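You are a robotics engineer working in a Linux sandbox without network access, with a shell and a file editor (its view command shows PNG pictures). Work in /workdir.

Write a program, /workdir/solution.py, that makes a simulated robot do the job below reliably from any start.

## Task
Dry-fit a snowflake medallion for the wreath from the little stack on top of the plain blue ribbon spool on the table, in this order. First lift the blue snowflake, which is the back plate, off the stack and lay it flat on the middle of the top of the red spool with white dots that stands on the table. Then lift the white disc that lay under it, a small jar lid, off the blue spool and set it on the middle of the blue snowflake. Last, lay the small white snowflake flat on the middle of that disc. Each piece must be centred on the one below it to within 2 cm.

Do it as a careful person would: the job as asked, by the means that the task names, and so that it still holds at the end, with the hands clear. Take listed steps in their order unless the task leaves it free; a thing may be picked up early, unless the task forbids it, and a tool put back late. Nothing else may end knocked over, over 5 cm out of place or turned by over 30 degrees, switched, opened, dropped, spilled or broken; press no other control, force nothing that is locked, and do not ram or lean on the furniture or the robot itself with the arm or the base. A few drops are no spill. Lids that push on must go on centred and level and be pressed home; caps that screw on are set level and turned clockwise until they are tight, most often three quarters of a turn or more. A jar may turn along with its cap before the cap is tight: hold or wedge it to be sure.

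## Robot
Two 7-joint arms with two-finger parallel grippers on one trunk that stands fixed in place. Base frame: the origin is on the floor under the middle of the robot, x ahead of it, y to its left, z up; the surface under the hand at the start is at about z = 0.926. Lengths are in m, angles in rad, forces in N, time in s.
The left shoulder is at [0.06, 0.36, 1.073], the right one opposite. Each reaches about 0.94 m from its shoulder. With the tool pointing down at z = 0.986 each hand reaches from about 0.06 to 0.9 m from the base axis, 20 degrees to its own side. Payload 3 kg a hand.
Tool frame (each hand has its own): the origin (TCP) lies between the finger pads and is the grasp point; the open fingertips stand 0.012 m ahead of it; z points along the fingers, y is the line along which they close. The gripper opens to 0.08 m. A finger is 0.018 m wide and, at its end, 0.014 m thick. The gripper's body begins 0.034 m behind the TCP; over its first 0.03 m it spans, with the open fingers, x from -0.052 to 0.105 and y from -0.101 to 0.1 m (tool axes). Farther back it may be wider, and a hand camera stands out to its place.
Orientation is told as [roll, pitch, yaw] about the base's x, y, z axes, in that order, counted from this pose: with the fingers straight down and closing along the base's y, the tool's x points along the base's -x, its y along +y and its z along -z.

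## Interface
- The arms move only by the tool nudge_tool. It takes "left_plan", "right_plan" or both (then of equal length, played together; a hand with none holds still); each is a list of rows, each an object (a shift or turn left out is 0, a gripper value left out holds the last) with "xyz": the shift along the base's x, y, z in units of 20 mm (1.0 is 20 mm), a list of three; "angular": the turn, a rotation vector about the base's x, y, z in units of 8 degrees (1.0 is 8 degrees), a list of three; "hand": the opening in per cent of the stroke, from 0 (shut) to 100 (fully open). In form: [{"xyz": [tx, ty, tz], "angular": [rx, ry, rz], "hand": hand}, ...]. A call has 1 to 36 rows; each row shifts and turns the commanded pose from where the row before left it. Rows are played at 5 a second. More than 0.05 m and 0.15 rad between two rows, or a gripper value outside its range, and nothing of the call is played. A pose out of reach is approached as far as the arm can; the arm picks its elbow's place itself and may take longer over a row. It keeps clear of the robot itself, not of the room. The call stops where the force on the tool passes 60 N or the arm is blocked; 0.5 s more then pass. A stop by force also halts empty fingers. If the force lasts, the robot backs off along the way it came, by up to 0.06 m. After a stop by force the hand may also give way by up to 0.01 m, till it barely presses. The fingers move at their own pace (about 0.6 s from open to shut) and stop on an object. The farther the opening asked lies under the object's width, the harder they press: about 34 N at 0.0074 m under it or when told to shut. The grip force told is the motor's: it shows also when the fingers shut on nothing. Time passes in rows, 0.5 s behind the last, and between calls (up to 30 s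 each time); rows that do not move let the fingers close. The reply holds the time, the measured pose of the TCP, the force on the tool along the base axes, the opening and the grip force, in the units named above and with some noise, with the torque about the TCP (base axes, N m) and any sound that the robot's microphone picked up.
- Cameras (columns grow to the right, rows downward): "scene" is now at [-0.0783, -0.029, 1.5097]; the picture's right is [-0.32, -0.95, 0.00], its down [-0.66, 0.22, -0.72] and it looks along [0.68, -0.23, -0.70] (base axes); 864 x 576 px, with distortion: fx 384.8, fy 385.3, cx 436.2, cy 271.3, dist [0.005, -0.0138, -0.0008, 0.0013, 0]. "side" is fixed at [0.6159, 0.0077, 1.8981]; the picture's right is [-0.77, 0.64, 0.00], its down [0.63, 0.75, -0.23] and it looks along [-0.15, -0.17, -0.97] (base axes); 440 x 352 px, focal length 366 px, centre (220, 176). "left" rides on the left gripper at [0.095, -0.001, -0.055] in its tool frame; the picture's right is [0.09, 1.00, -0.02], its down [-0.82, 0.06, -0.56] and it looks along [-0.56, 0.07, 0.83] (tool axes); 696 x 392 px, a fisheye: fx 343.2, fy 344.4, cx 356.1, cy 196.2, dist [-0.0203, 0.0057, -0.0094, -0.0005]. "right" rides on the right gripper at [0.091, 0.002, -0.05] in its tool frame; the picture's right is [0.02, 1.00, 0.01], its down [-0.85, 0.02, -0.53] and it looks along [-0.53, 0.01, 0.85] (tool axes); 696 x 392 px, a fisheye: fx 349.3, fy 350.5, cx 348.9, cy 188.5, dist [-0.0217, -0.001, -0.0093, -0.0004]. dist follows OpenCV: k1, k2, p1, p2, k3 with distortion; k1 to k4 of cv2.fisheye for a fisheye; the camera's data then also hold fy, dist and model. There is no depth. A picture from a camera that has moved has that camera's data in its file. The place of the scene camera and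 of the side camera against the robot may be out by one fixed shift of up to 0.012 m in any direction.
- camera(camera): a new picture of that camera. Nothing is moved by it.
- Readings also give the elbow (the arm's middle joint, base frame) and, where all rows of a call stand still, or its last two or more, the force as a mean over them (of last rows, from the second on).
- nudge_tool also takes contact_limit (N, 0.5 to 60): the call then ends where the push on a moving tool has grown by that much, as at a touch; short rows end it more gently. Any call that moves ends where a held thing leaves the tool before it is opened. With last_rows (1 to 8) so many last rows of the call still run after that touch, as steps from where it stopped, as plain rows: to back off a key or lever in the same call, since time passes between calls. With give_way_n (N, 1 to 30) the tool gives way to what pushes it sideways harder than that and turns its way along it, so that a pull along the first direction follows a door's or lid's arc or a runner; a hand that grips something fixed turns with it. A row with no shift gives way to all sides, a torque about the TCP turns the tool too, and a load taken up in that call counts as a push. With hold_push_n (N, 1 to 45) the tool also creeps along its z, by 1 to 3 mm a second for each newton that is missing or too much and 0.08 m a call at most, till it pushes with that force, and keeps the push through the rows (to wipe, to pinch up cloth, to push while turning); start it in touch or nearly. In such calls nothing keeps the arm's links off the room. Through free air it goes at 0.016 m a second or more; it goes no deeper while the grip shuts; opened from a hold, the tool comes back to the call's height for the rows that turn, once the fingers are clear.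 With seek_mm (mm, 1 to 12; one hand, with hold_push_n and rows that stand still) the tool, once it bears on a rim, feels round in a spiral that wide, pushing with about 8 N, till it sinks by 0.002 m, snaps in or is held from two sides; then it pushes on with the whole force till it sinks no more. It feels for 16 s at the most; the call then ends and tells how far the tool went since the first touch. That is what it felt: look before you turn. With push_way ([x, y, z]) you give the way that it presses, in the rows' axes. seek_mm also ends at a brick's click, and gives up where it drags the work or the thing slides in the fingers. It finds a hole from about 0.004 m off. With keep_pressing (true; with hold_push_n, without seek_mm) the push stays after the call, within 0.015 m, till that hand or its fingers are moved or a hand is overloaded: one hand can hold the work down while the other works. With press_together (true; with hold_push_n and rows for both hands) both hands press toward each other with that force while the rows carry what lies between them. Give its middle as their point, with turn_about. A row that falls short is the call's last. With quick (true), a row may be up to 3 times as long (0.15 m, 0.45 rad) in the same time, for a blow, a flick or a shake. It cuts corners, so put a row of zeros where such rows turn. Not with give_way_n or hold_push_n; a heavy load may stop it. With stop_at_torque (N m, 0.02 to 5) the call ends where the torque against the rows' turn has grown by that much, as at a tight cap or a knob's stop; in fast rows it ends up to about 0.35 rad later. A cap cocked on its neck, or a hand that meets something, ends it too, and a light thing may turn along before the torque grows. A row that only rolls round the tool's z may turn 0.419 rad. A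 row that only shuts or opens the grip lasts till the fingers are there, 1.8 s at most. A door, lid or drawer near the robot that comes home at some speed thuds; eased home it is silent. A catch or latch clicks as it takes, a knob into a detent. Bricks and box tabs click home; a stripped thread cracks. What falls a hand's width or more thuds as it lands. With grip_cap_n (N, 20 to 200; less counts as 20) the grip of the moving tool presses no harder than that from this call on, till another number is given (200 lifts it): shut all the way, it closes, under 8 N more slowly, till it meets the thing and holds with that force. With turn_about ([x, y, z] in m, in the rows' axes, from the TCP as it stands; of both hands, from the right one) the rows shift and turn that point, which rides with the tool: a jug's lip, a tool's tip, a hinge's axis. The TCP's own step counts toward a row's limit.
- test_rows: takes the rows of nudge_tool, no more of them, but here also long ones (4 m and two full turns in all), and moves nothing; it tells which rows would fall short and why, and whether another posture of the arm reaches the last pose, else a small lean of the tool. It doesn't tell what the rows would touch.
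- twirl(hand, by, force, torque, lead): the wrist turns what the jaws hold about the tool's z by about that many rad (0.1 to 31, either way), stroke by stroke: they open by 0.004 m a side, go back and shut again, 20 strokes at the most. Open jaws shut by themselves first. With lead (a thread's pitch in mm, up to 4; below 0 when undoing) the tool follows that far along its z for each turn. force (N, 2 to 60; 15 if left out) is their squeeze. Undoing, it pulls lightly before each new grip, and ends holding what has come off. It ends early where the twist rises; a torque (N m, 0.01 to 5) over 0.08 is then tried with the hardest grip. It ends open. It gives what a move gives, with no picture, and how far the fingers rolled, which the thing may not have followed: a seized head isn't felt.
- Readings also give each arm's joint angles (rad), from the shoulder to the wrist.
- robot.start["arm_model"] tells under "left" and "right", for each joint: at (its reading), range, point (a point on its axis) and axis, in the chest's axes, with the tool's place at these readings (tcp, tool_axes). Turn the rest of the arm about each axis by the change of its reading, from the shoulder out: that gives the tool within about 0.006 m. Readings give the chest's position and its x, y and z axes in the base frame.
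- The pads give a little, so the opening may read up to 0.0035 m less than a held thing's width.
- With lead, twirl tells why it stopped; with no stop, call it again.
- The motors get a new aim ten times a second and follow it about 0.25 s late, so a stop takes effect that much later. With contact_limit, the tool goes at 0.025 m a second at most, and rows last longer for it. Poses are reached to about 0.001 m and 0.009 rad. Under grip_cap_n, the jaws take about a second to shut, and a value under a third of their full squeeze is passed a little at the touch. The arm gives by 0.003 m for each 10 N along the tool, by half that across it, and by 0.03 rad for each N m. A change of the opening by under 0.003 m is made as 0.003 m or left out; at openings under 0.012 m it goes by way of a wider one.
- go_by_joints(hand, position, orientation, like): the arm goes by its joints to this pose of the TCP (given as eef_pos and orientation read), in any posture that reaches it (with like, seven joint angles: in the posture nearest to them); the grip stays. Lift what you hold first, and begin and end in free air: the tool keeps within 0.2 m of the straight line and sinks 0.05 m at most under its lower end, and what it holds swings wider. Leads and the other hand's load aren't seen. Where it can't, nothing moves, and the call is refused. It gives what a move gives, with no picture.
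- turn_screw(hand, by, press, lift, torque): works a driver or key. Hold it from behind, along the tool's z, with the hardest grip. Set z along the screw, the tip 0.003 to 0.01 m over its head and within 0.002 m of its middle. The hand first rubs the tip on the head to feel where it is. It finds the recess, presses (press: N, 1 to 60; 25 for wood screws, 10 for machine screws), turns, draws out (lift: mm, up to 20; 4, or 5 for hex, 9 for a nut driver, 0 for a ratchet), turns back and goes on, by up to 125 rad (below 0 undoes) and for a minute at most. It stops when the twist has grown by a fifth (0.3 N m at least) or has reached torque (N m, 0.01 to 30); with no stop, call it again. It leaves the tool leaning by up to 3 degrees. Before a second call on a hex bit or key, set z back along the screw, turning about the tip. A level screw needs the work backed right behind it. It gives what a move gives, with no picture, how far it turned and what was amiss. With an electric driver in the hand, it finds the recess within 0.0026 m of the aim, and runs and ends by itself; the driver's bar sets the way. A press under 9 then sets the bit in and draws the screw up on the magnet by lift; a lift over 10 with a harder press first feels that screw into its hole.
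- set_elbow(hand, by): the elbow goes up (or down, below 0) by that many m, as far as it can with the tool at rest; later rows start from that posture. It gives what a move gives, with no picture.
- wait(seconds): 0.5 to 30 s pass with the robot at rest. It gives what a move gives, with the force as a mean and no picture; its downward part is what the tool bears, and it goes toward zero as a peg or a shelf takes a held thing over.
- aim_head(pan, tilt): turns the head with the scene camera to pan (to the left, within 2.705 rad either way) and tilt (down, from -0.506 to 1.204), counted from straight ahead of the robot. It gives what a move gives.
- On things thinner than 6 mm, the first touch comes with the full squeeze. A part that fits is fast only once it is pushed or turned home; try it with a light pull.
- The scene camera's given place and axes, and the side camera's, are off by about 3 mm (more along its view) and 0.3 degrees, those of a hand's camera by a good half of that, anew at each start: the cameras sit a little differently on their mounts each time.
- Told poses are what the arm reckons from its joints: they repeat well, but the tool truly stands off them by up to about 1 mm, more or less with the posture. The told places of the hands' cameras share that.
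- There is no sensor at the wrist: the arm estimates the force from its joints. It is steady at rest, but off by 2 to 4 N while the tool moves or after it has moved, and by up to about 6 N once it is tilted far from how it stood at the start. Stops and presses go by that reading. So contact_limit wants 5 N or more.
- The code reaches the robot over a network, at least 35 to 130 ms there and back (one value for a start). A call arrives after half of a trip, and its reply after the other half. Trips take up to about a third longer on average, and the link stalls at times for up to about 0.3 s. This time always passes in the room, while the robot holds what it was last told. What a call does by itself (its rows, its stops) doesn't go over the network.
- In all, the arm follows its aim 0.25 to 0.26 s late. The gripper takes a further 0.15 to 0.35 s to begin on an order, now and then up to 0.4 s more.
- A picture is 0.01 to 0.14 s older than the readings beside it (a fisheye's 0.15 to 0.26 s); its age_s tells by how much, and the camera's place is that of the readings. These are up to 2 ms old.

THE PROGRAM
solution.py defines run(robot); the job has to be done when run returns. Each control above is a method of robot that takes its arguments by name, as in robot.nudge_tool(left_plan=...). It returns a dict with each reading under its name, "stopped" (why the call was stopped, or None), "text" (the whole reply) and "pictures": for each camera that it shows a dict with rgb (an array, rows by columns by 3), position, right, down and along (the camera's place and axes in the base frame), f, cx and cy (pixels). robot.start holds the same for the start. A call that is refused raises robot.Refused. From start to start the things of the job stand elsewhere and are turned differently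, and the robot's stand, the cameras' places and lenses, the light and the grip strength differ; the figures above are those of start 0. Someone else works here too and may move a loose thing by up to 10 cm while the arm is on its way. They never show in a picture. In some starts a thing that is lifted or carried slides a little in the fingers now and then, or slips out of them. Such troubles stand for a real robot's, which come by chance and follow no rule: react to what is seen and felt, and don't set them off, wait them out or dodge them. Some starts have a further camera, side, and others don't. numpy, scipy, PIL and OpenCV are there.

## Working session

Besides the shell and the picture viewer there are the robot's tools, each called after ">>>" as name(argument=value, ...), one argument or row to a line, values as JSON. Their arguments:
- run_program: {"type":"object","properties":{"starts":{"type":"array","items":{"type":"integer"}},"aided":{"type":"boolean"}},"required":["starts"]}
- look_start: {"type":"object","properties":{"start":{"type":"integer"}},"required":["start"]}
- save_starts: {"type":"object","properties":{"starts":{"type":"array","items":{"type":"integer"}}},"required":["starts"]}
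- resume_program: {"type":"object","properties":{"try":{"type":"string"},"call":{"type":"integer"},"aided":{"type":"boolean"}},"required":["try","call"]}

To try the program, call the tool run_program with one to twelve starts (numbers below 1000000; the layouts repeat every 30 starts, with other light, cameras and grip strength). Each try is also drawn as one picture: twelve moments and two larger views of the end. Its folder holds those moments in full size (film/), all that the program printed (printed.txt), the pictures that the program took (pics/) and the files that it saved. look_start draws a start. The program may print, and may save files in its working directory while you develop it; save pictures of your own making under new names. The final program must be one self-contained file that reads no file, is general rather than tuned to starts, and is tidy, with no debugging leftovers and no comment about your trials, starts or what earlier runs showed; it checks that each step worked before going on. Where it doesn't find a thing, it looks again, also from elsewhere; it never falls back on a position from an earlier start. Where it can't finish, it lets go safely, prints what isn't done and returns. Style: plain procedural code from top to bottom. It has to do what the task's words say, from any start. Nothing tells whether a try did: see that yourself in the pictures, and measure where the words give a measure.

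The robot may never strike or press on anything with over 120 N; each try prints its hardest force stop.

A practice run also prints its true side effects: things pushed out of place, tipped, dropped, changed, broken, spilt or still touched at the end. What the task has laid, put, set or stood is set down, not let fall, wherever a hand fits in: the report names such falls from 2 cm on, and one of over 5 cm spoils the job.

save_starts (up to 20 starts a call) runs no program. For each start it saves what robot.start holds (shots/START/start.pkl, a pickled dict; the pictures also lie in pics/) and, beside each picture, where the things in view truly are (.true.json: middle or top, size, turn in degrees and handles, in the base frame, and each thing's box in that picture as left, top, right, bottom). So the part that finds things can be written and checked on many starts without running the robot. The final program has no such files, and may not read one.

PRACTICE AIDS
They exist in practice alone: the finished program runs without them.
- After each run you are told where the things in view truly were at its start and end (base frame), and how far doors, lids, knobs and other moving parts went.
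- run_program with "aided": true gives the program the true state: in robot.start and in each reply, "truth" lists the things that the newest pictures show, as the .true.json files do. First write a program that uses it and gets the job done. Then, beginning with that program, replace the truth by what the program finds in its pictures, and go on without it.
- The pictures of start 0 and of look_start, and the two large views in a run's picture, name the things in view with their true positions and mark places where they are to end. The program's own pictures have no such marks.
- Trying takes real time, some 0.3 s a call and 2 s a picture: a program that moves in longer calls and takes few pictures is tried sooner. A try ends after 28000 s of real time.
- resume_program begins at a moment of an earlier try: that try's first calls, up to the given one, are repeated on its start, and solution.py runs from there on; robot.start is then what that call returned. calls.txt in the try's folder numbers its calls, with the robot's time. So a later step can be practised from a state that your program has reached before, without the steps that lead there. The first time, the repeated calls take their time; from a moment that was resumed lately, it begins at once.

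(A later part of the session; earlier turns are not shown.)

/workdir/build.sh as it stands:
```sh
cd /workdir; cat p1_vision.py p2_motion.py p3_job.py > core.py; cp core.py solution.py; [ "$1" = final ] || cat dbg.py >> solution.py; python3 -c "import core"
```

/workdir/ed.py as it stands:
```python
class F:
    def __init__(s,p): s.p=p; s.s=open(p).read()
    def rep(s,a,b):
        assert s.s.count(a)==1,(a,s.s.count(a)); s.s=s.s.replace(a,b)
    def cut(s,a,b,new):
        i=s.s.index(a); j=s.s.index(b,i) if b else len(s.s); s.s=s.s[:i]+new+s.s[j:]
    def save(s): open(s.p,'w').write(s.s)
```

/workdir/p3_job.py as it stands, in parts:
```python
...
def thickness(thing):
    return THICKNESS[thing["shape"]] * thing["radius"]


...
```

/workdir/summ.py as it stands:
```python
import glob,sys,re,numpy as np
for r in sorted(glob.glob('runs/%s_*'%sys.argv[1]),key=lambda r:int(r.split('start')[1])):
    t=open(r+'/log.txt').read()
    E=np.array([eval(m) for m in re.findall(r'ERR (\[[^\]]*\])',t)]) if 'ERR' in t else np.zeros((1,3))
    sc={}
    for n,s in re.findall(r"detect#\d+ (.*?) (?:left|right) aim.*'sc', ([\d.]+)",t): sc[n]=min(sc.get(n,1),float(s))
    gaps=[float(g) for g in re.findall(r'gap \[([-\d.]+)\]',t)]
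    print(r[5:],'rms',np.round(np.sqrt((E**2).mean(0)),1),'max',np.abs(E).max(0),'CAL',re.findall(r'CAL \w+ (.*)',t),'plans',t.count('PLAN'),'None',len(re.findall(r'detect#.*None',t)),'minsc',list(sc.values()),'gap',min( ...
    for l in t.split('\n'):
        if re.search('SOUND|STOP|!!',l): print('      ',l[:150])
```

>>> run_program(
  starts=[7,22,28,12,5,9],
  aided=true,
)

```text
start 7: the program crashed; ended at 109 s after 68 calls; force stops 0; side effects: none; picture: runs/032_start7/film.png
truly, at the start (base frame, m): blue snowflake ornament middle [0.63, 0.038, 0.998], turned -92.0 degrees; spare dotted ribbon spool middle [0.714, -0.107, 0.948], turned 46.0 degrees; white jar lid middle [0.63, 0.038, 0.99], turned -92.0 degrees; white snowflake ornament middle [0.422, -0.274, 0.912], turned -166.0 degrees; spare plain ribbon spool middle [0.63, 0.038, 0.948], turned -92.0 degrees; red hat mesh square middle [0.666, -0.482, 0.938], its own corners [[0.527, -0.436, 0.976], [0.529, -0.521, 0.992], [0.804, -0.522, 0.995], [0.802, -0.431, 0.977]], 54% lying open; cutting mat middle [0.864, 0.136, 0.911], turned -92.0 degrees; zip tie middle [0.886, 0.034, 0.941]; mesh petal middle [0.878, -0.167, 0.938], its own corners [[0.883, -0.084, 0.933], [0.863, -0.244, 0.943], [0.874, -0.246, 0.949], [0.89, -0.085, 0.933]], 61% lying open; wire clip jaw middle [0.761, 0.433, 0.923], turned to -0.0 degrees (shut 0.0, open 30.0); wire clip middle [0.77, 0.435, 0.924], turned -105.0 degrees
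truly, at the end (base frame, m): blue snowflake ornament middle [0.715, -0.107, 0.986], turned -92.0 degrees; spare dotted ribbon spool middle [0.714, -0.107, 0.948], turned 46.0 degrees; white jar lid middle [0.629, 0.038, 0.99], turned -92.0 degrees; white snowflake ornament middle [0.422, -0.274, 0.912], turned -166.0 degrees; spare plain ribbon spool middle [0.63, 0.038, 0.948], turned -92.0 degrees; zip tie middle [0.886, 0.034, 0.941]; zip tie middle [0.889, -0.016, 0.941]; zip tie head end middle [0.895, 0.04, 0.932]; cutting mat middle [0.864, 0.136, 0.911], turned -92.0 degrees; zip tie head end middle [0.899, -0.01, 0.932]; zip tie middle [0.922, 0.053, 0.941]; zip tie middle [0.928, 0.003, 0.941]; zip tie head end middle [0.931, 0.059, 0.932]; zip tie head end middle [0.937, 0.009, 0.932]; mesh petal middle [0.878, -0.167, 0.938], its own corners [[0.883, -0.084, 0.933], [0.863, -0.244, 0.943], [0.874, -0.246, 0.949], [0.89, -0.085, 0.933]], 61% lying open; zip tie middle [0.957, 0.074, 0.941]
truly, parts that move: wire clip jaw turns from 0 (shut) to 30 (open) degrees: -0 at the start, -0 to -0 on the way, -0 at the end
Traceback (most recent call last):
  File "solution.py", line 1218, in run
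    try: _run(_Spy(robot))
         ~~~~^^^^^^^^^^^^^
  File "solution.py", line 1147, in run
    stack(job)
    ~~~~~^^^^^
  File "solution.py", line 1108, in stack
    hand, gripped = pick(job, name)
                    ~~~~^^^^^^^^^^^
  File "solution.py", line 1165, in g
    try: r=f(*a,**k)
           ~^^^^^^^^
  File "solution.py", line 948, in pick
    hand, grasp = plan_grasp(job, name)
                  ~~~~~~~~~~^^^^^^^^^^^
  File "solution.py", line 1165, in g
    try: r=f(*a,**k)
           ~^^^^^^^^
  File "solution.py", line 934, in plan_grasp
    poses, cost = grasp_options(job, hand, piece)
                  ~~~~~~~~~~~~~^^^^^^^^^^^^^^^^^^
  File "solution.py", line 897, in grasp_options
    depth = thickness(piece) + 0.003 + corner if flake else min(thickness(piece) - 0.003 - corner, 0.008)
                                                            ~~~^^^^^^^^^^^^^^^^^^^^^^^^^^^^^^^^^^^^^^^^^^
ValueError: The truth value of an array with more than one element is ambiguous. Use a.any() or a.all()

start 22: the program crashed; ended at 100 s after 67 calls; force stops 0; side effects: none; picture: runs/032_start22/film.png
truly, at the start (base frame, m): blue snowflake ornament middle [0.627, 0.208, 1.04], turned -83.0 degrees; spare dotted ribbon spool middle [0.613, 0.004, 0.987], turned -19.0 degrees; white jar lid middle [0.627, 0.208, 1.031], turned -83.0 degrees; white snowflake ornament middle [0.368, -0.042, 0.949], turned -79.0 degrees; spare plain ribbon spool middle [0.627, 0.208, 0.987], turned -83.0 degrees
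truly, at the end (base frame, m): blue snowflake ornament middle [0.614, 0.005, 1.026], turned -83.0 degrees; spare dotted ribbon spool middle [0.613, 0.004, 0.987], turned -19.0 degrees; white jar lid middle [0.627, 0.208, 1.031], turned -83.0 degrees; white snowflake ornament middle [0.368, -0.042, 0.949], turned -79.0 degrees; spare plain ribbon spool middle [0.627, 0.208, 0.987], turned -83.0 degrees; zip tie middle [0.88, 0.244, 0.978]; zip tie middle [0.89, 0.195, 0.978]; cutting mat middle [0.843, 0.339, 0.948], turned -83.0 degrees; zip tie middle [0.913, 0.268, 0.978]; zip tie middle [0.926, 0.22, 0.978]; zip tie head end middle [0.921, 0.276, 0.969]; zip tie middle [0.945, 0.294, 0.978]; zip tie middle [0.956, 0.246, 0.978]; mesh petal middle [0.902, 0.045, 0.975], its own corners [[0.895, 0.127, 0.97], [0.9, -0.034, 0.98], [0.91, -0.034, 0.986], [0.902, 0.127, 0.97]], 61% lying open; zip tie head end middle [0.954, 0.301, 0.969]; zip tie head end middle [0.965, 0.252, 0.969]
Traceback (most recent call last):
  File "solution.py", line 1218, in run
    try: _run(_Spy(robot))
         ~~~~^^^^^^^^^^^^^
  File "solution.py", line 1147, in run
    stack(job)
    ~~~~~^^^^^
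  File "solution.py", line 1108, in stack
    hand, gripped = pick(job, name)
                    ~~~~^^^^^^^^^^^
  File "solution.py", line 1165, in g
    try: r=f(*a,**k)
           ~^^^^^^^^
  File "solution.py", line 948, in pick
    hand, grasp = plan_grasp(job, name)
                  ~~~~~~~~~~^^^^^^^^^^^
  File "solution.py", line 1165, in g
    try: r=f(*a,**k)
           ~^^^^^^^^
  File "solution.py", line 934, in plan_grasp
    poses, cost = grasp_options(job, hand, piece)
                  ~~~~~~~~~~~~~^^^^^^^^^^^^^^^^^^
  File "solution.py", line 897, in grasp_options
    depth = thickness(piece) + 0.003 + corner if flake else min(thickness(piece) - 0.003 - corner, 0.008)
                                                            ~~~^^^^^^^^^^^^^^^^^^^^^^^^^^^^^^^^^^^^^^^^^^
ValueError: The truth value of an array with more than one element is ambiguous. Use a.any() or a.all()

start 28: the program crashed; ended at 118 s after 69 calls; force stops 0; side effects: none; picture: runs/032_start28/film.png
truly, at the start (base frame, m): blue snowflake ornament middle [0.652, 0.008, 0.984], turned -94.0 degrees; spare dotted ribbon spool middle [0.677, -0.256, 0.934], turned 159.0 degrees; white jar lid middle [0.652, 0.008, 0.976], turned -94.0 degrees; white snowflake ornament middle [0.43, 0.057, 0.899], turned 131.0 degrees; spare plain ribbon spool middle [0.652, 0.008, 0.934], turned -94.0 degrees; red hat mesh square middle [0.666, -0.505, 0.925], its own corners [[0.532, -0.455, 0.962], [0.53, -0.539, 0.978], [0.801, -0.551, 0.98], [0.803, -0.461, 0.963]], 54% lying open; mesh petal middle [0.888, -0.202, 0.924], its own corners [[0.896, -0.121, 0.919], [0.871, -0.278, 0.929], [0.881, -0.28, 0.935], [0.904, -0.122, 0.92]], 61% lying open; wire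 clip jaw middle [0.798, 0.393, 0.909], turned to -0.0 degrees (shut 0.0, open 30.0); wire clip middle [0.807, 0.394, 0.912], turned -107.0 degrees; left mouse button middle [0.758, 0.474, 0.923], slid to -0.0 (shut 0.0, open 0.001); scroll wheel middle [0.752, 0.488, 0.92], turned to 0.0 degrees (shut 0.0, open 360.0); wire clip middle [0.8, 0.416, 0.905], turned 68.0 degrees; wire clip jaw middle [0.809, 0.416, 0.905], turned to -0.0 degrees (shut 0.0, open 30.0); right mouse button middle [0.757, 0.502, 0.923], slid to -0.0 (shut 0.0, open 0.001)
truly, at the end (base frame, m): blue snowflake ornament middle [0.678, -0.256, 0.972], turned -94.0 degrees; spare dotted ribbon spool middle [0.677, -0.256, 0.934], turned 159.0 degrees; white jar lid middle [0.652, 0.008, 0.976], turned -94.0 degrees; white snowflake ornament middle [0.43, 0.057, 0.899], turned 131.0 degrees; spare plain ribbon spool middle [0.652, 0.008, 0.934], turned -94.0 degrees; zip tie middle [0.905, -0.005, 0.928]; zip tie middle [0.905, -0.054, 0.928]; cutting mat middle [0.887, 0.095, 0.898], turned -94.0 degrees; zip tie middle [0.941, 0.013, 0.928]; zip tie middle [0.945, -0.037, 0.928]; mesh petal middle [0.888, -0.202, 0.924], its own corners [[0.896, -0.121, 0.919], [0.871, -0.278, 0.929], [0.881, -0.28, 0.935], [0.904, -0.122, 0.92]], 61% lying open; zip tie middle [0.978, -0.017, 0.928]; mesh petal middle [0.915, -0.253, 0.927], its own corners [[0.909, -0.188, 0.93], [0.907, -0.332, 0.929], [0.921, -0.333, 0.935], [0.923, -0.189, 0.937]], 62% lying open; triangle wreath board middle [1.044, 0.024, 0.909], turned -94.0 degrees; mesh petal middle [0.983, -0.2, 0.942], its own corners [[0.954, -0.127, 0.932], [1.002, -0.293, 0.959], [1.015, -0.289, 0.957], [0.968, -0.123, 0.935]], 67% lying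 open
truly, parts that move: wire clip jaw turns from 0 (shut) to 30 (open) degrees: -0 at the start, -0 to -0 on the way, -0 at the end; left mouse button slides from 0 (shut) to 1 (open) mm: -0 at the start, -0 to -0 on the way, -0 at the end; scroll wheel turns from 0 (shut) to 360 (open) degrees: 0 at the start, 0 to 0 on the way, 0 at the end; wire clip jaw turns from 0 (shut) to 30 (open) degrees: -0 at the start, -0 to -0 on the way, -0 at the end; right mouse button slides from 0 (shut) to 1 (open) mm: -0 at the start, -0 to -0 on the way, -0 at the end
Traceback (most recent call last):
  File "solution.py", line 1218, in run
    try: _run(_Spy(robot))
         ~~~~^^^^^^^^^^^^^
  File "solution.py", line 1147, in run
    stack(job)
    ~~~~~^^^^^
  File "solution.py", line 1108, in stack
    hand, gripped = pick(job, name)
                    ~~~~^^^^^^^^^^^
  File "solution.py", line 1165, in g
    try: r=f(*a,**k)
           ~^^^^^^^^
  File "solution.py", line 948, in pick
    hand, grasp = plan_grasp(job, name)
                  ~~~~~~~~~~^^^^^^^^^^^
  File "solution.py", line 1165, in g
    try: r=f(*a,**k)
           ~^^^^^^^^
  File "solution.py", line 934, in plan_grasp
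    poses, cost = grasp_options(job, hand, piece)
                  ~~~~~~~~~~~~~^^^^^^^^^^^^^^^^^^
  File "solution.py", line 897, in grasp_options
    depth = thickness(piece) + 0.003 + corner if flake else min(thickness(piece) - 0.003 - corner, 0.008)
                                                            ~~~^^^^^^^^^^^^^^^^^^^^^^^^^^^^^^^^^^^^^^^^^^
ValueError: The truth value of an array with more than one element is ambiguous. Use a.any() or a.all()

start 12: the program crashed; ended at 114 s after 73 calls; force stops 0; side effects: none; picture: runs/032_start12/film.png
truly, at the start (base frame, m): blue snowflake ornament middle [0.691, 0.088, 0.823], turned -89.0 degrees; spare dotted ribbon spool middle [0.671, 0.012, 0.841], turned -16.0 degrees; white jar lid middle [0.689, 0.099, 0.815], turned -85.0 degrees; white snowflake ornament middle [0.426, -0.125, 0.809], turned 126.0 degrees; glue bottle middle [0.534, 0.204, 0.89], turned -32.0 degrees; funnel middle [0.549, -0.304, 0.865], turned -28.0 degrees; spare plain ribbon spool middle [0.683, 0.169, 0.841], turned -85.0 degrees; red hat mesh square middle [0.768, -0.288, 0.833], its own corners [[0.641, -0.262, 0.867], [0.651, -0.336, 0.881], [0.895, -0.31, 0.883], [0.884, -0.229, 0.868]], 54% lying open; wire clip jaw middle [0.758, 0.534, 0.817], turned to -0.0 degrees (shut 0.0, open 30.0); wire clip middle [0.765, 0.536, 0.821], turned -100.0 degrees; left mouse button middle [0.713, 0.6, 0.831], slid to -0.0 (shut 0.0, open 0.001); wire clip middle [0.758, 0.554, 0.815], turned 77.0 degrees; wire clip jaw middle [0.766, 0.556, 0.815], turned to -0.0 degrees (shut 0.0, open 30.0); scroll wheel middle [0.706, 0.612, 0.829], turned to 0.0 degrees (shut 0.0, open 360.0); cutting mat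 middle [0.881, 0.279, 0.809], turned -85.0 degrees; right mouse button middle [0.708, 0.625, 0.831], slid to -0.0 (shut 0.0, open 0.001)
truly, at the end (base frame, m): blue snowflake ornament middle [0.671, 0.011, 0.875], turned -89.0 degrees; spare dotted ribbon spool middle [0.671, 0.013, 0.841], turned -16.0 degrees; white jar lid middle [0.689, 0.099, 0.815], turned -85.0 degrees; white snowflake ornament middle [0.426, -0.125, 0.809], turned 126.0 degrees; spare plain ribbon spool middle [0.683, 0.169, 0.841], turned -85.0 degrees; glue bottle middle [0.534, 0.204, 0.89], turned -32.0 degrees; mesh petal middle [0.924, 0.014, 0.832], its own corners [[0.92, 0.088, 0.828], [0.919, -0.056, 0.837], [0.928, -0.056, 0.842], [0.927, 0.088, 0.828]], 61% lying open; mesh petal middle [0.956, -0.028, 0.835], its own corners [[0.941, 0.03, 0.837], [0.959, -0.099, 0.836], [0.972, -0.098, 0.842], [0.953, 0.031, 0.844]], 62% lying open; cutting mat middle [0.881, 0.279, 0.809], turned -85.0 degrees; mesh petal middle [1.008, 0.029, 0.848], its own corners [[0.973, 0.091, 0.839], [1.038, -0.051, 0.863], [1.05, -0.045, 0.862], [0.984, 0.096, 0.842]], 68% lying open; mesh petal middle [1.005, -0.024, 0.838], its own corners [[0.978, 0.043, 0.838], [1.023, -0.111, 0.847], [1.036, -0.107, 0.848], [0.991, 0.047, 0.841]], 69% lying open; mesh petal middle [0.996, -0.068, 0.823], its own corners [[0.969, -0.009, 0.829], [1.015, -0.143, 0.825], [1.028, -0.139, 0.827], [0.981, -0.006, 0.832]], 66% lying open; red hat mesh square middle [0.768, -0.288, 0.833], its own corners [[0.641, -0.262, 0.867], [0.651, -0.336, 0.881], [0.895, -0.31, 0.883], [0.884, -0.229, 0.868]], 54% lying open; triangle wreath board middle [1.032, 0.239, 0.818], turned -85.0 degrees; mesh petal middle [1.067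, 0.061, 0.851], its own corners [[1.017, 0.117, 0.839], [1.115, -0.016, 0.87], [1.125, -0.008, 0.869], [1.028, 0.124, 0.84]], 70% lying open; mesh petal middle [1.046, -0.05, 0.822], its own corners [[1.007, 0.01, 0.828], [1.079, -0.13, 0.826], [1.091, -0.124, 0.826], [1.019, 0.015, 0.83]], 68% lying open
truly, parts that move: wire clip jaw turns from 0 (shut) to 30 (open) degrees: -0 at the start, -0 to -0 on the way, -0 at the end; left mouse button slides from 0 (shut) to 1 (open) mm: -0 at the start, -0 to -0 on the way, -0 at the end; wire clip jaw turns from 0 (shut) to 30 (open) degrees: -0 at the start, -0 to -0 on the way, -0 at the end; scroll wheel turns from 0 (shut) to 360 (open) degrees: 0 at the start, 0 to 0 on the way, 0 at the end; right mouse button slides from 0 (shut) to 1 (open) mm: -0 at the start, -0 to -0 on the way, -0 at the end
Traceback (most recent call last):
  File "solution.py", line 1218, in run
    try: _run(_Spy(robot))
         ~~~~^^^^^^^^^^^^^
  File "solution.py", line 1147, in run
    stack(job)
    ~~~~~^^^^^
  File "solution.py", line 1108, in stack
    hand, gripped = pick(job, name)
                    ~~~~^^^^^^^^^^^
  File "solution.py", line 1165, in g
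    try: r=f(*a,**k)
           ~^^^^^^^^
  File "solution.py", line 948, in pick
    hand, grasp = plan_grasp(job, name)
                  ~~~~~~~~~~^^^^^^^^^^^
  File "solution.py", line 1165, in g
    try: r=f(*a,**k)
           ~^^^^^^^^
  File "solution.py", line 934, in plan_grasp
    poses, cost = grasp_options(job, hand, piece)
                  ~~~~~~~~~~~~~^^^^^^^^^^^^^^^^^^
  File "solution.py", line 897, in grasp_options
    depth = thickness(piece) + 0.003 + corner if flake else min(thickness(piece) - 0.003 - corner, 0.008)
                                                            ~~~^^^^^^^^^^^^^^^^^^^^^^^^^^^^^^^^^^^^^^^^^^
ValueError: The truth value of an array with more than one element is ambiguous. Use a.any() or a.all()

start 5: the program crashed; ended at 106 s after 67 calls; force stops 0; side effects: none; picture: runs/032_start5/film.png
truly, at the start (base frame, m): blue snowflake ornament middle [0.694, 0.117, 0.968], turned -89.0 degrees; spare dotted ribbon spool middle [0.676, -0.128, 0.918], turned -97.0 degrees; white jar lid middle [0.694, 0.117, 0.96], turned -89.0 degrees; white snowflake ornament middle [0.538, -0.244, 0.883], turned 133.0 degrees; spare plain ribbon spool middle [0.694, 0.117, 0.918], turned -89.0 degrees; glue bottle middle [0.55, -0.378, 0.972], turned 105.0 degrees; red hat mesh square middle [0.756, -0.392, 0.909], its own corners [[0.618, -0.355, 0.946], [0.624, -0.438, 0.962], [0.895, -0.425, 0.964], [0.888, -0.335, 0.947]], 54% lying open
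truly, at the end (base frame, m): blue snowflake ornament middle [0.676, -0.128, 0.955], turned -89.0 degrees; spare dotted ribbon spool middle [0.676, -0.128, 0.918], turned -97.0 degrees; white jar lid middle [0.694, 0.117, 0.96], turned -89.0 degrees; white snowflake ornament middle [0.538, -0.244, 0.883], turned 133.0 degrees; spare plain ribbon spool middle [0.694, 0.117, 0.918], turned -89.0 degrees; zip tie middle [0.947, 0.128, 0.912]; cutting mat middle [0.92, 0.225, 0.882], turned -89.0 degrees; zip tie middle [0.952, 0.079, 0.912]; zip tie head end middle [0.956, 0.135, 0.903]; zip tie head end middle [0.962, 0.086, 0.903]; zip tie middle [0.981, 0.149, 0.912]; zip tie middle [0.989, 0.1, 0.912]; zip tie head end middle [0.99, 0.155, 0.903]; zip tie head end middle [0.998, 0.106, 0.903]; zip tie middle [1.021, 0.123, 0.912]; mesh petal middle [0.948, -0.07, 0.908], its own corners [[0.949, 0.012, 0.903], [0.938, -0.147, 0.913], [0.948, -0.148, 0.919], [0.957, 0.011, 0.903]], 61% lying open
Traceback (most recent call last):
  File "solution.py", line 1218, in run
    try: _run(_Spy(robot))
         ~~~~^^^^^^^^^^^^^
  File "solution.py", line 1147, in run
    stack(job)
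    ~~~~~^^^^^
  File "solution.py", line 1108, in stack
    hand, gripped = pick(job, name)
                    ~~~~^^^^^^^^^^^
  File "solution.py", line 1165, in g
    try: r=f(*a,**k)
           ~^^^^^^^^
  File "solution.py", line 948, in pick
    hand, grasp = plan_grasp(job, name)
                  ~~~~~~~~~~^^^^^^^^^^^
  File "solution.py", line 1165, in g
    try: r=f(*a,**k)
           ~^^^^^^^^
  File "solution.py", line 934, in plan_grasp
    poses, cost = grasp_options(job, hand, piece)
                  ~~~~~~~~~~~~~^^^^^^^^^^^^^^^^^^
  File "solution.py", line 897, in grasp_options
    depth = thickness(piece) + 0.003 + corner if flake else min(thickness(piece) - 0.003 - corner, 0.008)
                                                            ~~~^^^^^^^^^^^^^^^^^^^^^^^^^^^^^^^^^^^^^^^^^^
ValueError: The truth value of an array with more than one element is ambiguous. Use a.any() or a.all()

start 9: the program crashed; ended at 105 s after 67 calls; force stops 0; side effects: none; picture: runs/032_start9/film.png
truly, at the start (base frame, m): blue snowflake ornament middle [0.694, 0.135, 0.918], turned -90.0 degrees; spare dotted ribbon spool middle [0.761, -0.029, 0.871], turned 3.0 degrees; white jar lid middle [0.694, 0.135, 0.91], turned -90.0 degrees; white snowflake ornament middle [0.535, -0.127, 0.838], turned -144.0 degrees; glue bottle middle [0.522, 0.274, 0.921], turned -91.0 degrees; spare plain ribbon spool middle [0.694, 0.135, 0.871], turned -90.0 degrees; funnel middle [0.508, -0.335, 0.897], turned 54.0 degrees; wire clip jaw middle [0.801, 0.506, 0.846], turned to -0.0 degrees (shut 0.0, open 30.0); red hat mesh square middle [0.746, -0.344, 0.862], its own corners [[0.616, -0.307, 0.897], [0.621, -0.385, 0.912], [0.875, -0.376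, 0.914], [0.87, -0.292, 0.898]], 54% lying open; wire clip middle [0.808, 0.508, 0.85], turned -103.0 degrees; left mouse button middle [0.758, 0.578, 0.86], slid to -0.0 (shut 0.0, open 0.001); wire clip middle [0.801, 0.527, 0.843], turned 73.0 degrees; scroll wheel middle [0.752, 0.591, 0.858], turned to 0.0 degrees (shut 0.0, open 360.0); wire clip jaw middle [0.81, 0.528, 0.843], turned to -0.0 degrees (shut 0.0, open 30.0); right mouse button middle [0.755, 0.604, 0.86], slid to -0.0 (shut 0.0, open 0.001); cutting mat middle [0.907, 0.234, 0.837], turned -90.0 degrees
truly, at the end (base frame, m): blue snowflake ornament middle [0.762, -0.029, 0.906], turned -90.0 degrees; spare dotted ribbon spool middle [0.761, -0.029, 0.871], turned 3.0 degrees; white jar lid middle [0.694, 0.135, 0.91], turned -90.0 degrees; white snowflake ornament middle [0.535, -0.127, 0.838], turned -144.0 degrees; spare plain ribbon spool middle [0.694, 0.135, 0.871], turned -90.0 degrees; glue bottle middle [0.522, 0.274, 0.921], turned -91.0 degrees; zip tie middle [0.931, 0.142, 0.865]; zip tie middle [0.935, 0.096, 0.865]; zip tie head end middle [0.939, 0.148, 0.857]; zip tie head end middle [0.944, 0.102, 0.857]; cutting mat middle [0.907, 0.234, 0.837], turned -90.0 degrees; zip tie middle [0.971, 0.115, 0.865]; mesh petal middle [0.93, -0.044, 0.861], its own corners [[0.932, 0.033, 0.857], [0.919, -0.116, 0.866], [0.929, -0.117, 0.871], [0.939, 0.032, 0.857]], 61% lying open; mesh petal middle [0.96, -0.09, 0.864], its own corners [[0.949, -0.029, 0.867], [0.957, -0.164, 0.866], [0.971, -0.163, 0.872], [0.962, -0.029, 0.873]], 62% lying open; triangle wreath board middle [1.059, 0.179, 0.847], turned -90.0 degrees; mesh petal middle [1.019, -0.035, 0.878], its own corners [[0.986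, 0.031, 0.869], [1.043, -0.12, 0.894], [1.055, -0.115, 0.892], [0.999, 0.036, 0.872]], 68% lying open
truly, parts that move: wire clip jaw turns from 0 (shut) to 30 (open) degrees: -0 at the start, -0 to -0 on the way, -0 at the end; left mouse button slides from 0 (shut) to 1 (open) mm: -0 at the start, -0 to -0 on the way, -0 at the end; scroll wheel turns from 0 (shut) to 360 (open) degrees: 0 at the start, 0 to 0 on the way, 0 at the end; wire clip jaw turns from 0 (shut) to 30 (open) degrees: -0 at the start, -0 to -0 on the way, -0 at the end; right mouse button slides from 0 (shut) to 1 (open) mm: -0 at the start, -0 to -0 on the way, -0 at the end
Traceback (most recent call last):
  File "solution.py", line 1218, in run
    try: _run(_Spy(robot))
         ~~~~^^^^^^^^^^^^^
  File "solution.py", line 1147, in run
    stack(job)
    ~~~~~^^^^^
  File "solution.py", line 1108, in stack
    hand, gripped = pick(job, name)
                    ~~~~^^^^^^^^^^^
  File "solution.py", line 1165, in g
    try: r=f(*a,**k)
           ~^^^^^^^^
  File "solution.py", line 948, in pick
    hand, grasp = plan_grasp(job, name)
                  ~~~~~~~~~~^^^^^^^^^^^
  File "solution.py", line 1165, in g
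    try: r=f(*a,**k)
           ~^^^^^^^^
  File "solution.py", line 934, in plan_grasp
    poses, cost = grasp_options(job, hand, piece)
                  ~~~~~~~~~~~~~^^^^^^^^^^^^^^^^^^
  File "solution.py", line 897, in grasp_options
    depth = thickness(piece) + 0.003 + corner if flake else min(thickness(piece) - 0.003 - corner, 0.008)
                                                            ~~~^^^^^^^^^^^^^^^^^^^^^^^^^^^^^^^^^^^^^^^^^^
ValueError: The truth value of an array with more than one element is ambiguous. Use a.any() or a.all()
```

```bash
cd /workdir && python3 - <<'E'
from ed import F
f=F('p3_job.py')
f.rep("    depth = thickness(piece) + 0.003 + corner if flake else min(thickness(piece) - 0.003 - corner, 0.008)\n",
      "    depth = thickness(piece) + 0.003 + corner if flake else np.minimum(thickness(piece) - 0.003 - corner, 0.008)\n")
f.save()
E
bash build.sh; python3 summ.py 032; for s in 7 22 28 12 5 9; do echo == $s; grep -E "shift#|stays#|lower|grip|PLAN" runs/032_start$s/log.txt | cut -c1-170; done
```

```text
032_start5 rms [0.3 0.4 0.9] max [0.5 0.6 1.7] CAL ['[0.2, -0.8, 0.2]', '[2.5, 3.4, 1.1]'] plans 1 None 0 minsc [0.79, 0.68, 0.72, 0.98] gap 0.131
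032_start7 rms [0.5 0.6 0.9] max [1.  0.9 1.6] CAL ['[0.5, 0.9, 0.2]', '[0.9, 3.3, 0.6]'] plans 1 None 0 minsc [0.66, 0.56, 0.76, 0.98] gap 0.097
032_start9 rms [0.3 0.5 1.3] max [0.5 1.  2.3] CAL ['[-0.1, 1.0, -0.1]', '[0.7, 3.7, 0.5]'] plans 1 None 0 minsc [0.68, 0.51, 0.7, 0.97] gap 0.067
032_start12 rms [0.4 1.2 1.3] max [0.8 1.6 2. ] CAL ['[1.8, -0.1, 0.8]', '[0.5, 0.9, 0.2]'] plans 1 None 0 minsc [0.93, 0.92, 0.61, 0.95] gap 0.052
032_start22 rms [0.4 0.6 0.7] max [0.7 1.1 1.3] CAL ['[0.4, 0.3, 0.3]', '[2.1, 1.6, 1.5]'] plans 1 None 0 minsc [0.69, 0.61, 0.72, 0.98] gap 0.172
032_start28 rms [0.3 0.3 1.9] max [0.5 0.5 3.5] CAL ['[0.2, -2.2, 0.1]', '[0.7, 3.9, 0.3]'] plans 1 None 0 minsc [0.6, 0.66, 0.68, 0.97] gap 0.107
== 7
59.5 PLAN blue snowflake right [0.629, 0.038, 1.005, 0.494, 0.0] gap/work/strain [0.204, -0.012, 0.0]
   shift#4 flake  [0.6, -0.0, 0.0]
   lower False z [0.6293, 0.0382, 1.0045, 0.495, 0.0] z-expected mm -0.3 F [-0.1, -1.4, 0.2] gap [0.204]
   grip 0.0562 32.5 z 1.0044
   lower False z [0.7145, -0.1076, 0.9981, 0.494, -0.007] z-expected mm 1.4 F [0.2, -1.4, 0.3] gap [0.097]
   shift#5 spool held [-0.9, -0.4, 0.0]
   stays#6 True [0.76, 0.0]
== 22
57.6 PLAN blue snowflake left [0.626, 0.207, 1.046, -0.409, 0.0] gap/work/strain [0.219, -0.012, 0.0]
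   shift#4 flake  [-0.5, -0.3, 0.0]
   lower False z [0.6262, 0.2075, 1.0461, -0.408, -0.003] z-expected mm -0.3 F [0.3, -1.2, -1.5] gap [0.219]
   grip 0.0561 31.8 z 1.0462
   lower False z [0.6136, 0.0049, 1.0376, -0.406, -0.002] z-expected mm 1.2 F [0.2, 0.1, 2.1] gap [0.172]
   shift#5 spool held [-0.9, -0.7, 0.0]
   stays#6 True [0.82, -0.04]
== 28
59.0 PLAN blue snowflake right [0.652, 0.008, 0.99, 0.45, 0.0] gap/work/strain [0.219, -0.012, 0.0]
   shift#4 flake  [2.3, 0.7, 0.0]
   lower False z [0.6519, 0.0083, 0.99, 0.45, 0.003] z-expected mm -0.1 F [0.8, 0.6, -3.1] gap [0.219]
   grip 0.0557 21.5 z 0.9901
   lower False z [0.6774, -0.2562, 0.9818, 0.45, 0.003] z-expected mm 1.8 F [-0.6, 2.3, -0.7] gap [0.107]
   shift#5 spool held [-0.6, 0.2, 0.0]
   stays#6 True [0.69, 0.01]
== 12
66.7 PLAN blue snowflake left [0.691, 0.089, 0.828, -1.562, 0.0] gap/work/strain [0.059, -0.022, 0.0]
   shift#5 flake  [0.1, -0.1, 0.0]
   lower True z [0.6914, 0.088, 0.8269, -1.557, -0.007] z-expected mm -1.3 F [-1.6, 0.2, 3.4] gap [0.052]
   lower True z [0.6917, 0.0881, 0.827, -1.559, -0.007] z-expected mm -1.2 F [-1.2, 0.4, 0.8] gap [0.052]
   grip 0.0507 32.3 z 0.8271
   lower False z [0.671, 0.0127, 0.8865, -1.557, -0.007] z-expected mm 1.8 F [-0.4, 0.6, 0.5] gap [0.111]
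   shift#6 spool held [0.7, 0.9, 0.0]
   stays#7 True [0.85, -0.04]
== 5
60.1 PLAN blue snowflake left [0.694, 0.118, 0.974, -0.508, -0.1] gap/work/strain [0.203, -0.012, 0.0]
   shift#4 flake  [-1.0, 1.2, 0.0]
   lower False z [0.6935, 0.118, 0.9739, -0.508, -0.103] z-expected mm 0.1 F [0.8, -1.3, -0.5] gap [0.203]
   grip 0.0555 32.0 z 0.9739
   lower False z [0.6757, -0.1274, 0.9671, -0.506, -0.096] z-expected mm 0.3 F [0.6, 0.4, 0.1] gap [0.131]
   shift#5 spool held [-0.5, 1.2, 0.0]
   stays#6 True [0.74, -0.04]
== 9
60.7 PLAN blue snowflake left [0.693, 0.135, 0.923, -0.518, -0.1] gap/work/strain [0.067, -0.012, 0.0]
   shift#4 flake  [0.5, -0.6, 0.0]
   lower False z [0.6924, 0.1348, 0.9233, -0.519, -0.1] z-expected mm 0.2 F [0.1, 0.3, 0.1] gap [0.067]
   grip 0.0525 31.0 z 0.9234
   lower False z [0.7606, -0.0291, 0.9198, -0.518, -0.098] z-expected mm 0.6 F [-0.8, 1.2, 0.8] gap [0.101]
   shift#5 spool held [-2.1, 0.8, 0.0]
   stays#6 True [0.79, -0.01]
```

>>> run_program(
  starts=[7,22,28,12,5,9],
  aided=true,
)

```text
start 7: the program ran to its end; ended at 202 s after 112 calls; force stops 0; side effects: none; picture: runs/033_start7/film.png
truly, at the start (base frame, m): blue snowflake ornament middle [0.63, 0.038, 0.998], turned -92.0 degrees; spare dotted ribbon spool middle [0.714, -0.107, 0.948], turned 46.0 degrees; white jar lid middle [0.63, 0.038, 0.99], turned -92.0 degrees; white snowflake ornament middle [0.422, -0.274, 0.912], turned -166.0 degrees; spare plain ribbon spool middle [0.63, 0.038, 0.948], turned -92.0 degrees; red hat mesh square middle [0.666, -0.482, 0.938], its own corners [[0.527, -0.436, 0.976], [0.529, -0.521, 0.992], [0.804, -0.522, 0.995], [0.802, -0.431, 0.977]], 54% lying open; cutting mat middle [0.864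, 0.136, 0.911], turned -92.0 degrees; zip tie middle [0.886, 0.034, 0.941]; mesh petal middle [0.878, -0.167, 0.938], its own corners [[0.883, -0.084, 0.933], [0.863, -0.244, 0.943], [0.874, -0.246, 0.949], [0.89, -0.085, 0.933]], 61% lying open; wire clip jaw middle [0.761, 0.433, 0.923], turned to -0.0 degrees (shut 0.0, open 30.0); wire clip middle [0.77, 0.435, 0.924], turned -105.0 degrees
truly, at the end (base frame, m): blue snowflake ornament middle [0.715, -0.108, 0.986], turned -92.0 degrees; spare dotted ribbon spool middle [0.714, -0.107, 0.948], turned 46.0 degrees; white jar lid middle [0.715, -0.107, 0.994], turned -92.0 degrees; white snowflake ornament middle [0.712, -0.109, 1.002], turned -167.0 degrees
truly, parts that move: wire clip jaw turns from 0 (shut) to 30 (open) degrees: -0 at the start, -0 to -0 on the way, -0 at the end
The medallion is stacked.

start 22: the program ran to its end; ended at 224 s after 128 calls; force stops 0; side effects: none; picture: runs/033_start22/film.png
truly, at the start (base frame, m): blue snowflake ornament middle [0.627, 0.208, 1.04], turned -83.0 degrees; spare dotted ribbon spool middle [0.613, 0.004, 0.987], turned -19.0 degrees; white jar lid middle [0.627, 0.208, 1.031], turned -83.0 degrees; white snowflake ornament middle [0.368, -0.042, 0.949], turned -79.0 degrees; spare plain ribbon spool middle [0.627, 0.208, 0.987], turned -83.0 degrees
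truly, at the end (base frame, m): blue snowflake ornament middle [0.614, 0.005, 1.026], turned -84.0 degrees; spare dotted ribbon spool middle [0.614, 0.005, 0.987], turned -20.0 degrees; white jar lid middle [0.615, 0.005, 1.035], turned -86.0 degrees; white snowflake ornament middle [0.615, 0.004, 1.044], turned -143.0 degrees; white mesh roll middle [0.448, 0.863, 1.092], turned 55.0 degrees
Trying again: the white snowflake slipped out of the fingers
The medallion is stacked.

start 28: the program ran to its end; ended at 284 s after 128 calls; force stops 0; side effects: none; picture: runs/033_start28/film.png
truly, at the start (base frame, m): blue snowflake ornament middle [0.652, 0.008, 0.984], turned -94.0 degrees; spare dotted ribbon spool middle [0.677, -0.256, 0.934], turned 159.0 degrees; white jar lid middle [0.652, 0.008, 0.976], turned -94.0 degrees; white snowflake ornament middle [0.43, 0.057, 0.899], turned 131.0 degrees; spare plain ribbon spool middle [0.652, 0.008, 0.934], turned -94.0 degrees; red hat mesh square middle [0.666, -0.505, 0.925], its own corners [[0.532, -0.455, 0.962], [0.53, -0.539, 0.978], [0.801, -0.551, 0.98], [0.803, -0.461, 0.963]], 54% lying open; mesh petal middle [0.888, -0.202, 0.924], its own corners [[0.896, -0.121, 0.919], [0.871, -0.278, 0.929], [0.881, -0.28, 0.935], [0.904, -0.122, 0.92]], 61% lying open; wire clip jaw middle [0.798, 0.393, 0.909], turned to -0.0 degrees (shut 0.0, open 30.0); wire clip middle [0.807, 0.394, 0.912], turned -107.0 degrees; left mouse button middle [0.758, 0.474, 0.923], slid to -0.0 (shut 0.0, open 0.001); scroll wheel middle [0.752, 0.488, 0.92], turned to 0.0 degrees (shut 0.0, open 360.0); wire clip middle [0.8, 0.416, 0.905], turned 68.0 degrees; wire clip jaw middle [0.809,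 0.416, 0.905], turned to -0.0 degrees (shut 0.0, open 30.0); right mouse button middle [0.757, 0.502, 0.923], slid to -0.0 (shut 0.0, open 0.001)
truly, at the end (base frame, m): blue snowflake ornament middle [0.677, -0.255, 0.972], turned -24.0 degrees; spare dotted ribbon spool middle [0.677, -0.256, 0.934], turned 159.0 degrees; white jar lid middle [0.677, -0.254, 0.98], turned -34.0 degrees; white snowflake ornament middle [0.675, -0.255, 0.988], turned 152.0 degrees
truly, parts that move: wire clip jaw turns from 0 (shut) to 30 (open) degrees: -0 at the start, -0 to -0 on the way, -0 at the end; left mouse button slides from 0 (shut) to 1 (open) mm: -0 at the start, -0 to -0 on the way, -0 at the end; scroll wheel turns from 0 (shut) to 360 (open) degrees: 0 at the start, 0 to 0 on the way, 0 at the end; wire clip jaw turns from 0 (shut) to 30 (open) degrees: -0 at the start, -0 to -0 on the way, -0 at the end; right mouse button slides from 0 (shut) to 1 (open) mm: -0 at the start, -0 to -0 on the way, -0 at the end
Trying again: the lid is no longer where it was measured
The medallion is stacked.

start 12: the program ran to its end; ended at 206 s after 116 calls; force stops 0; side effects: none; picture: runs/033_start12/film.png
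truly, at the start (base frame, m): blue snowflake ornament middle [0.691, 0.088, 0.823], turned -89.0 degrees; spare dotted ribbon spool middle [0.671, 0.012, 0.841], turned -16.0 degrees; white jar lid middle [0.689, 0.099, 0.815], turned -85.0 degrees; white snowflake ornament middle [0.426, -0.125, 0.809], turned 126.0 degrees; glue bottle middle [0.534, 0.204, 0.89], turned -32.0 degrees; funnel middle [0.549, -0.304, 0.865], turned -28.0 degrees; spare plain ribbon spool middle [0.683, 0.169, 0.841], turned -85.0 degrees; red hat mesh square middle [0.768, -0.288, 0.833], its own corners [[0.641, -0.262, 0.867], [0.651, -0.336, 0.881], [0.895, -0.31, 0.883], [0.884, -0.229, 0.868]], 54% lying open; wire clip jaw middle [0.758, 0.534, 0.817], turned to -0.0 degrees (shut 0.0, open 30.0); wire clip middle [0.765, 0.536, 0.821], turned -100.0 degrees; left mouse button middle [0.713, 0.6, 0.831], slid to -0.0 (shut 0.0, open 0.001); wire clip middle [0.758, 0.554, 0.815], turned 77.0 degrees; wire clip jaw middle [0.766, 0.556, 0.815], turned to -0.0 degrees (shut 0.0, open 30.0); scroll wheel middle [0.706, 0.612, 0.829], turned to 0.0 degrees (shut 0.0, open 360.0); cutting mat middle [0.881, 0.279, 0.809], turned -85.0 degrees; right mouse button middle [0.708, 0.625, 0.831], slid to -0.0 (shut 0.0, open 0.001)
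truly, at the end (base frame, m): blue snowflake ornament middle [0.671, 0.012, 0.875], turned -89.0 degrees; spare dotted ribbon spool middle [0.672, 0.011, 0.841], turned -16.0 degrees; white jar lid middle [0.671, 0.012, 0.883], turned -84.0 degrees; white snowflake ornament middle [0.67, 0.012, 0.89], turned 128.0 degrees; funnel middle [0.549, -0.304, 0.865], turned -28.0 degrees
truly, parts that move: wire clip jaw turns from 0 (shut) to 30 (open) degrees: -0 at the start, -0 to -0 on the way, -0 at the end; left mouse button slides from 0 (shut) to 1 (open) mm: -0 at the start, -0 to -0 on the way, -0 at the end; wire clip jaw turns from 0 (shut) to 30 (open) degrees: -0 at the start, -0 to -0 on the way, -0 at the end; scroll wheel turns from 0 (shut) to 360 (open) degrees: 0 at the start, 0 to 0 on the way, 0 at the end; right mouse button slides from 0 (shut) to 1 (open) mm: -0 at the start, -0 to -0 on the way, -0 at the end
The medallion is stacked.

start 5: the program ran to its end; ended at 211 s after 111 calls; force stops 0; side effects: none; picture: runs/033_start5/film.png
truly, at the start (base frame, m): blue snowflake ornament middle [0.694, 0.117, 0.968], turned -89.0 degrees; spare dotted ribbon spool middle [0.676, -0.128, 0.918], turned -97.0 degrees; white jar lid middle [0.694, 0.117, 0.96], turned -89.0 degrees; white snowflake ornament middle [0.538, -0.244, 0.883], turned 133.0 degrees; spare plain ribbon spool middle [0.694, 0.117, 0.918], turned -89.0 degrees; glue bottle middle [0.55, -0.378, 0.972], turned 105.0 degrees; red hat mesh square middle [0.756, -0.392, 0.909], its own corners [[0.618, -0.355, 0.946], [0.624, -0.438, 0.962], [0.895, -0.425, 0.964], [0.888, -0.335, 0.947]], 54% lying open
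truly, at the end (base frame, m): blue snowflake ornament middle [0.676, -0.128, 0.955], turned -89.0 degrees; spare dotted ribbon spool middle [0.676, -0.128, 0.918], turned -97.0 degrees; white jar lid middle [0.675, -0.129, 0.964], turned -102.0 degrees; white snowflake ornament middle [0.674, -0.129, 0.972], turned 133.0 degrees; glue bottle middle [0.55, -0.378, 0.972], turned 105.0 degrees
The medallion is stacked.

start 9: the program ran to its end; ended at 206 s after 111 calls; force stops 0; side effects: none; picture: runs/033_start9/film.png
truly, at the start (base frame, m): blue snowflake ornament middle [0.694, 0.135, 0.918], turned -90.0 degrees; spare dotted ribbon spool middle [0.761, -0.029, 0.871], turned 3.0 degrees; white jar lid middle [0.694, 0.135, 0.91], turned -90.0 degrees; white snowflake ornament middle [0.535, -0.127, 0.838], turned -144.0 degrees; glue bottle middle [0.522, 0.274, 0.921], turned -91.0 degrees; spare plain ribbon spool middle [0.694, 0.135, 0.871], turned -90.0 degrees; funnel middle [0.508, -0.335, 0.897], turned 54.0 degrees; wire clip jaw middle [0.801, 0.506, 0.846], turned to -0.0 degrees (shut 0.0, open 30.0); red hat mesh square middle [0.746, -0.344, 0.862], its own corners [[0.616, -0.307, 0.897], [0.621, -0.385, 0.912], [0.875, -0.376, 0.914], [0.87, -0.292, 0.898]], 54% lying open; wire clip middle [0.808, 0.508, 0.85], turned -103.0 degrees; left mouse button middle [0.758, 0.578, 0.86], slid to -0.0 (shut 0.0, open 0.001); wire clip middle [0.801, 0.527, 0.843], turned 73.0 degrees; scroll wheel middle [0.752, 0.591, 0.858], turned to 0.0 degrees (shut 0.0, open 360.0); wire clip jaw middle [0.81, 0.528, 0.843], turned to -0.0 degrees (shut 0.0, open 30.0); right mouse button middle [0.755, 0.604, 0.86],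 slid to -0.0 (shut 0.0, open 0.001); cutting mat middle [0.907, 0.234, 0.837], turned -90.0 degrees
truly, at the end (base frame, m): blue snowflake ornament middle [0.761, -0.03, 0.906], turned -89.0 degrees; spare dotted ribbon spool middle [0.761, -0.029, 0.871], turned 3.0 degrees; white jar lid middle [0.759, -0.031, 0.914], turned 87.0 degrees; white snowflake ornament middle [0.76, -0.032, 0.921], turned -144.0 degrees; funnel middle [0.508, -0.335, 0.897], turned 54.0 degrees
truly, parts that move: wire clip jaw turns from 0 (shut) to 30 (open) degrees: -0 at the start, -0 to -0 on the way, -0 at the end; left mouse button slides from 0 (shut) to 1 (open) mm: -0 at the start, -0 to -0 on the way, -0 at the end; scroll wheel turns from 0 (shut) to 360 (open) degrees: 0 at the start, 0 to 0 on the way, 0 at the end; wire clip jaw turns from 0 (shut) to 30 (open) degrees: -0 at the start, -0 to -0 on the way, -0 at the end; right mouse button slides from 0 (shut) to 1 (open) mm: -0 at the start, -0 to -0 on the way, -0 at the end
The medallion is stacked.
```

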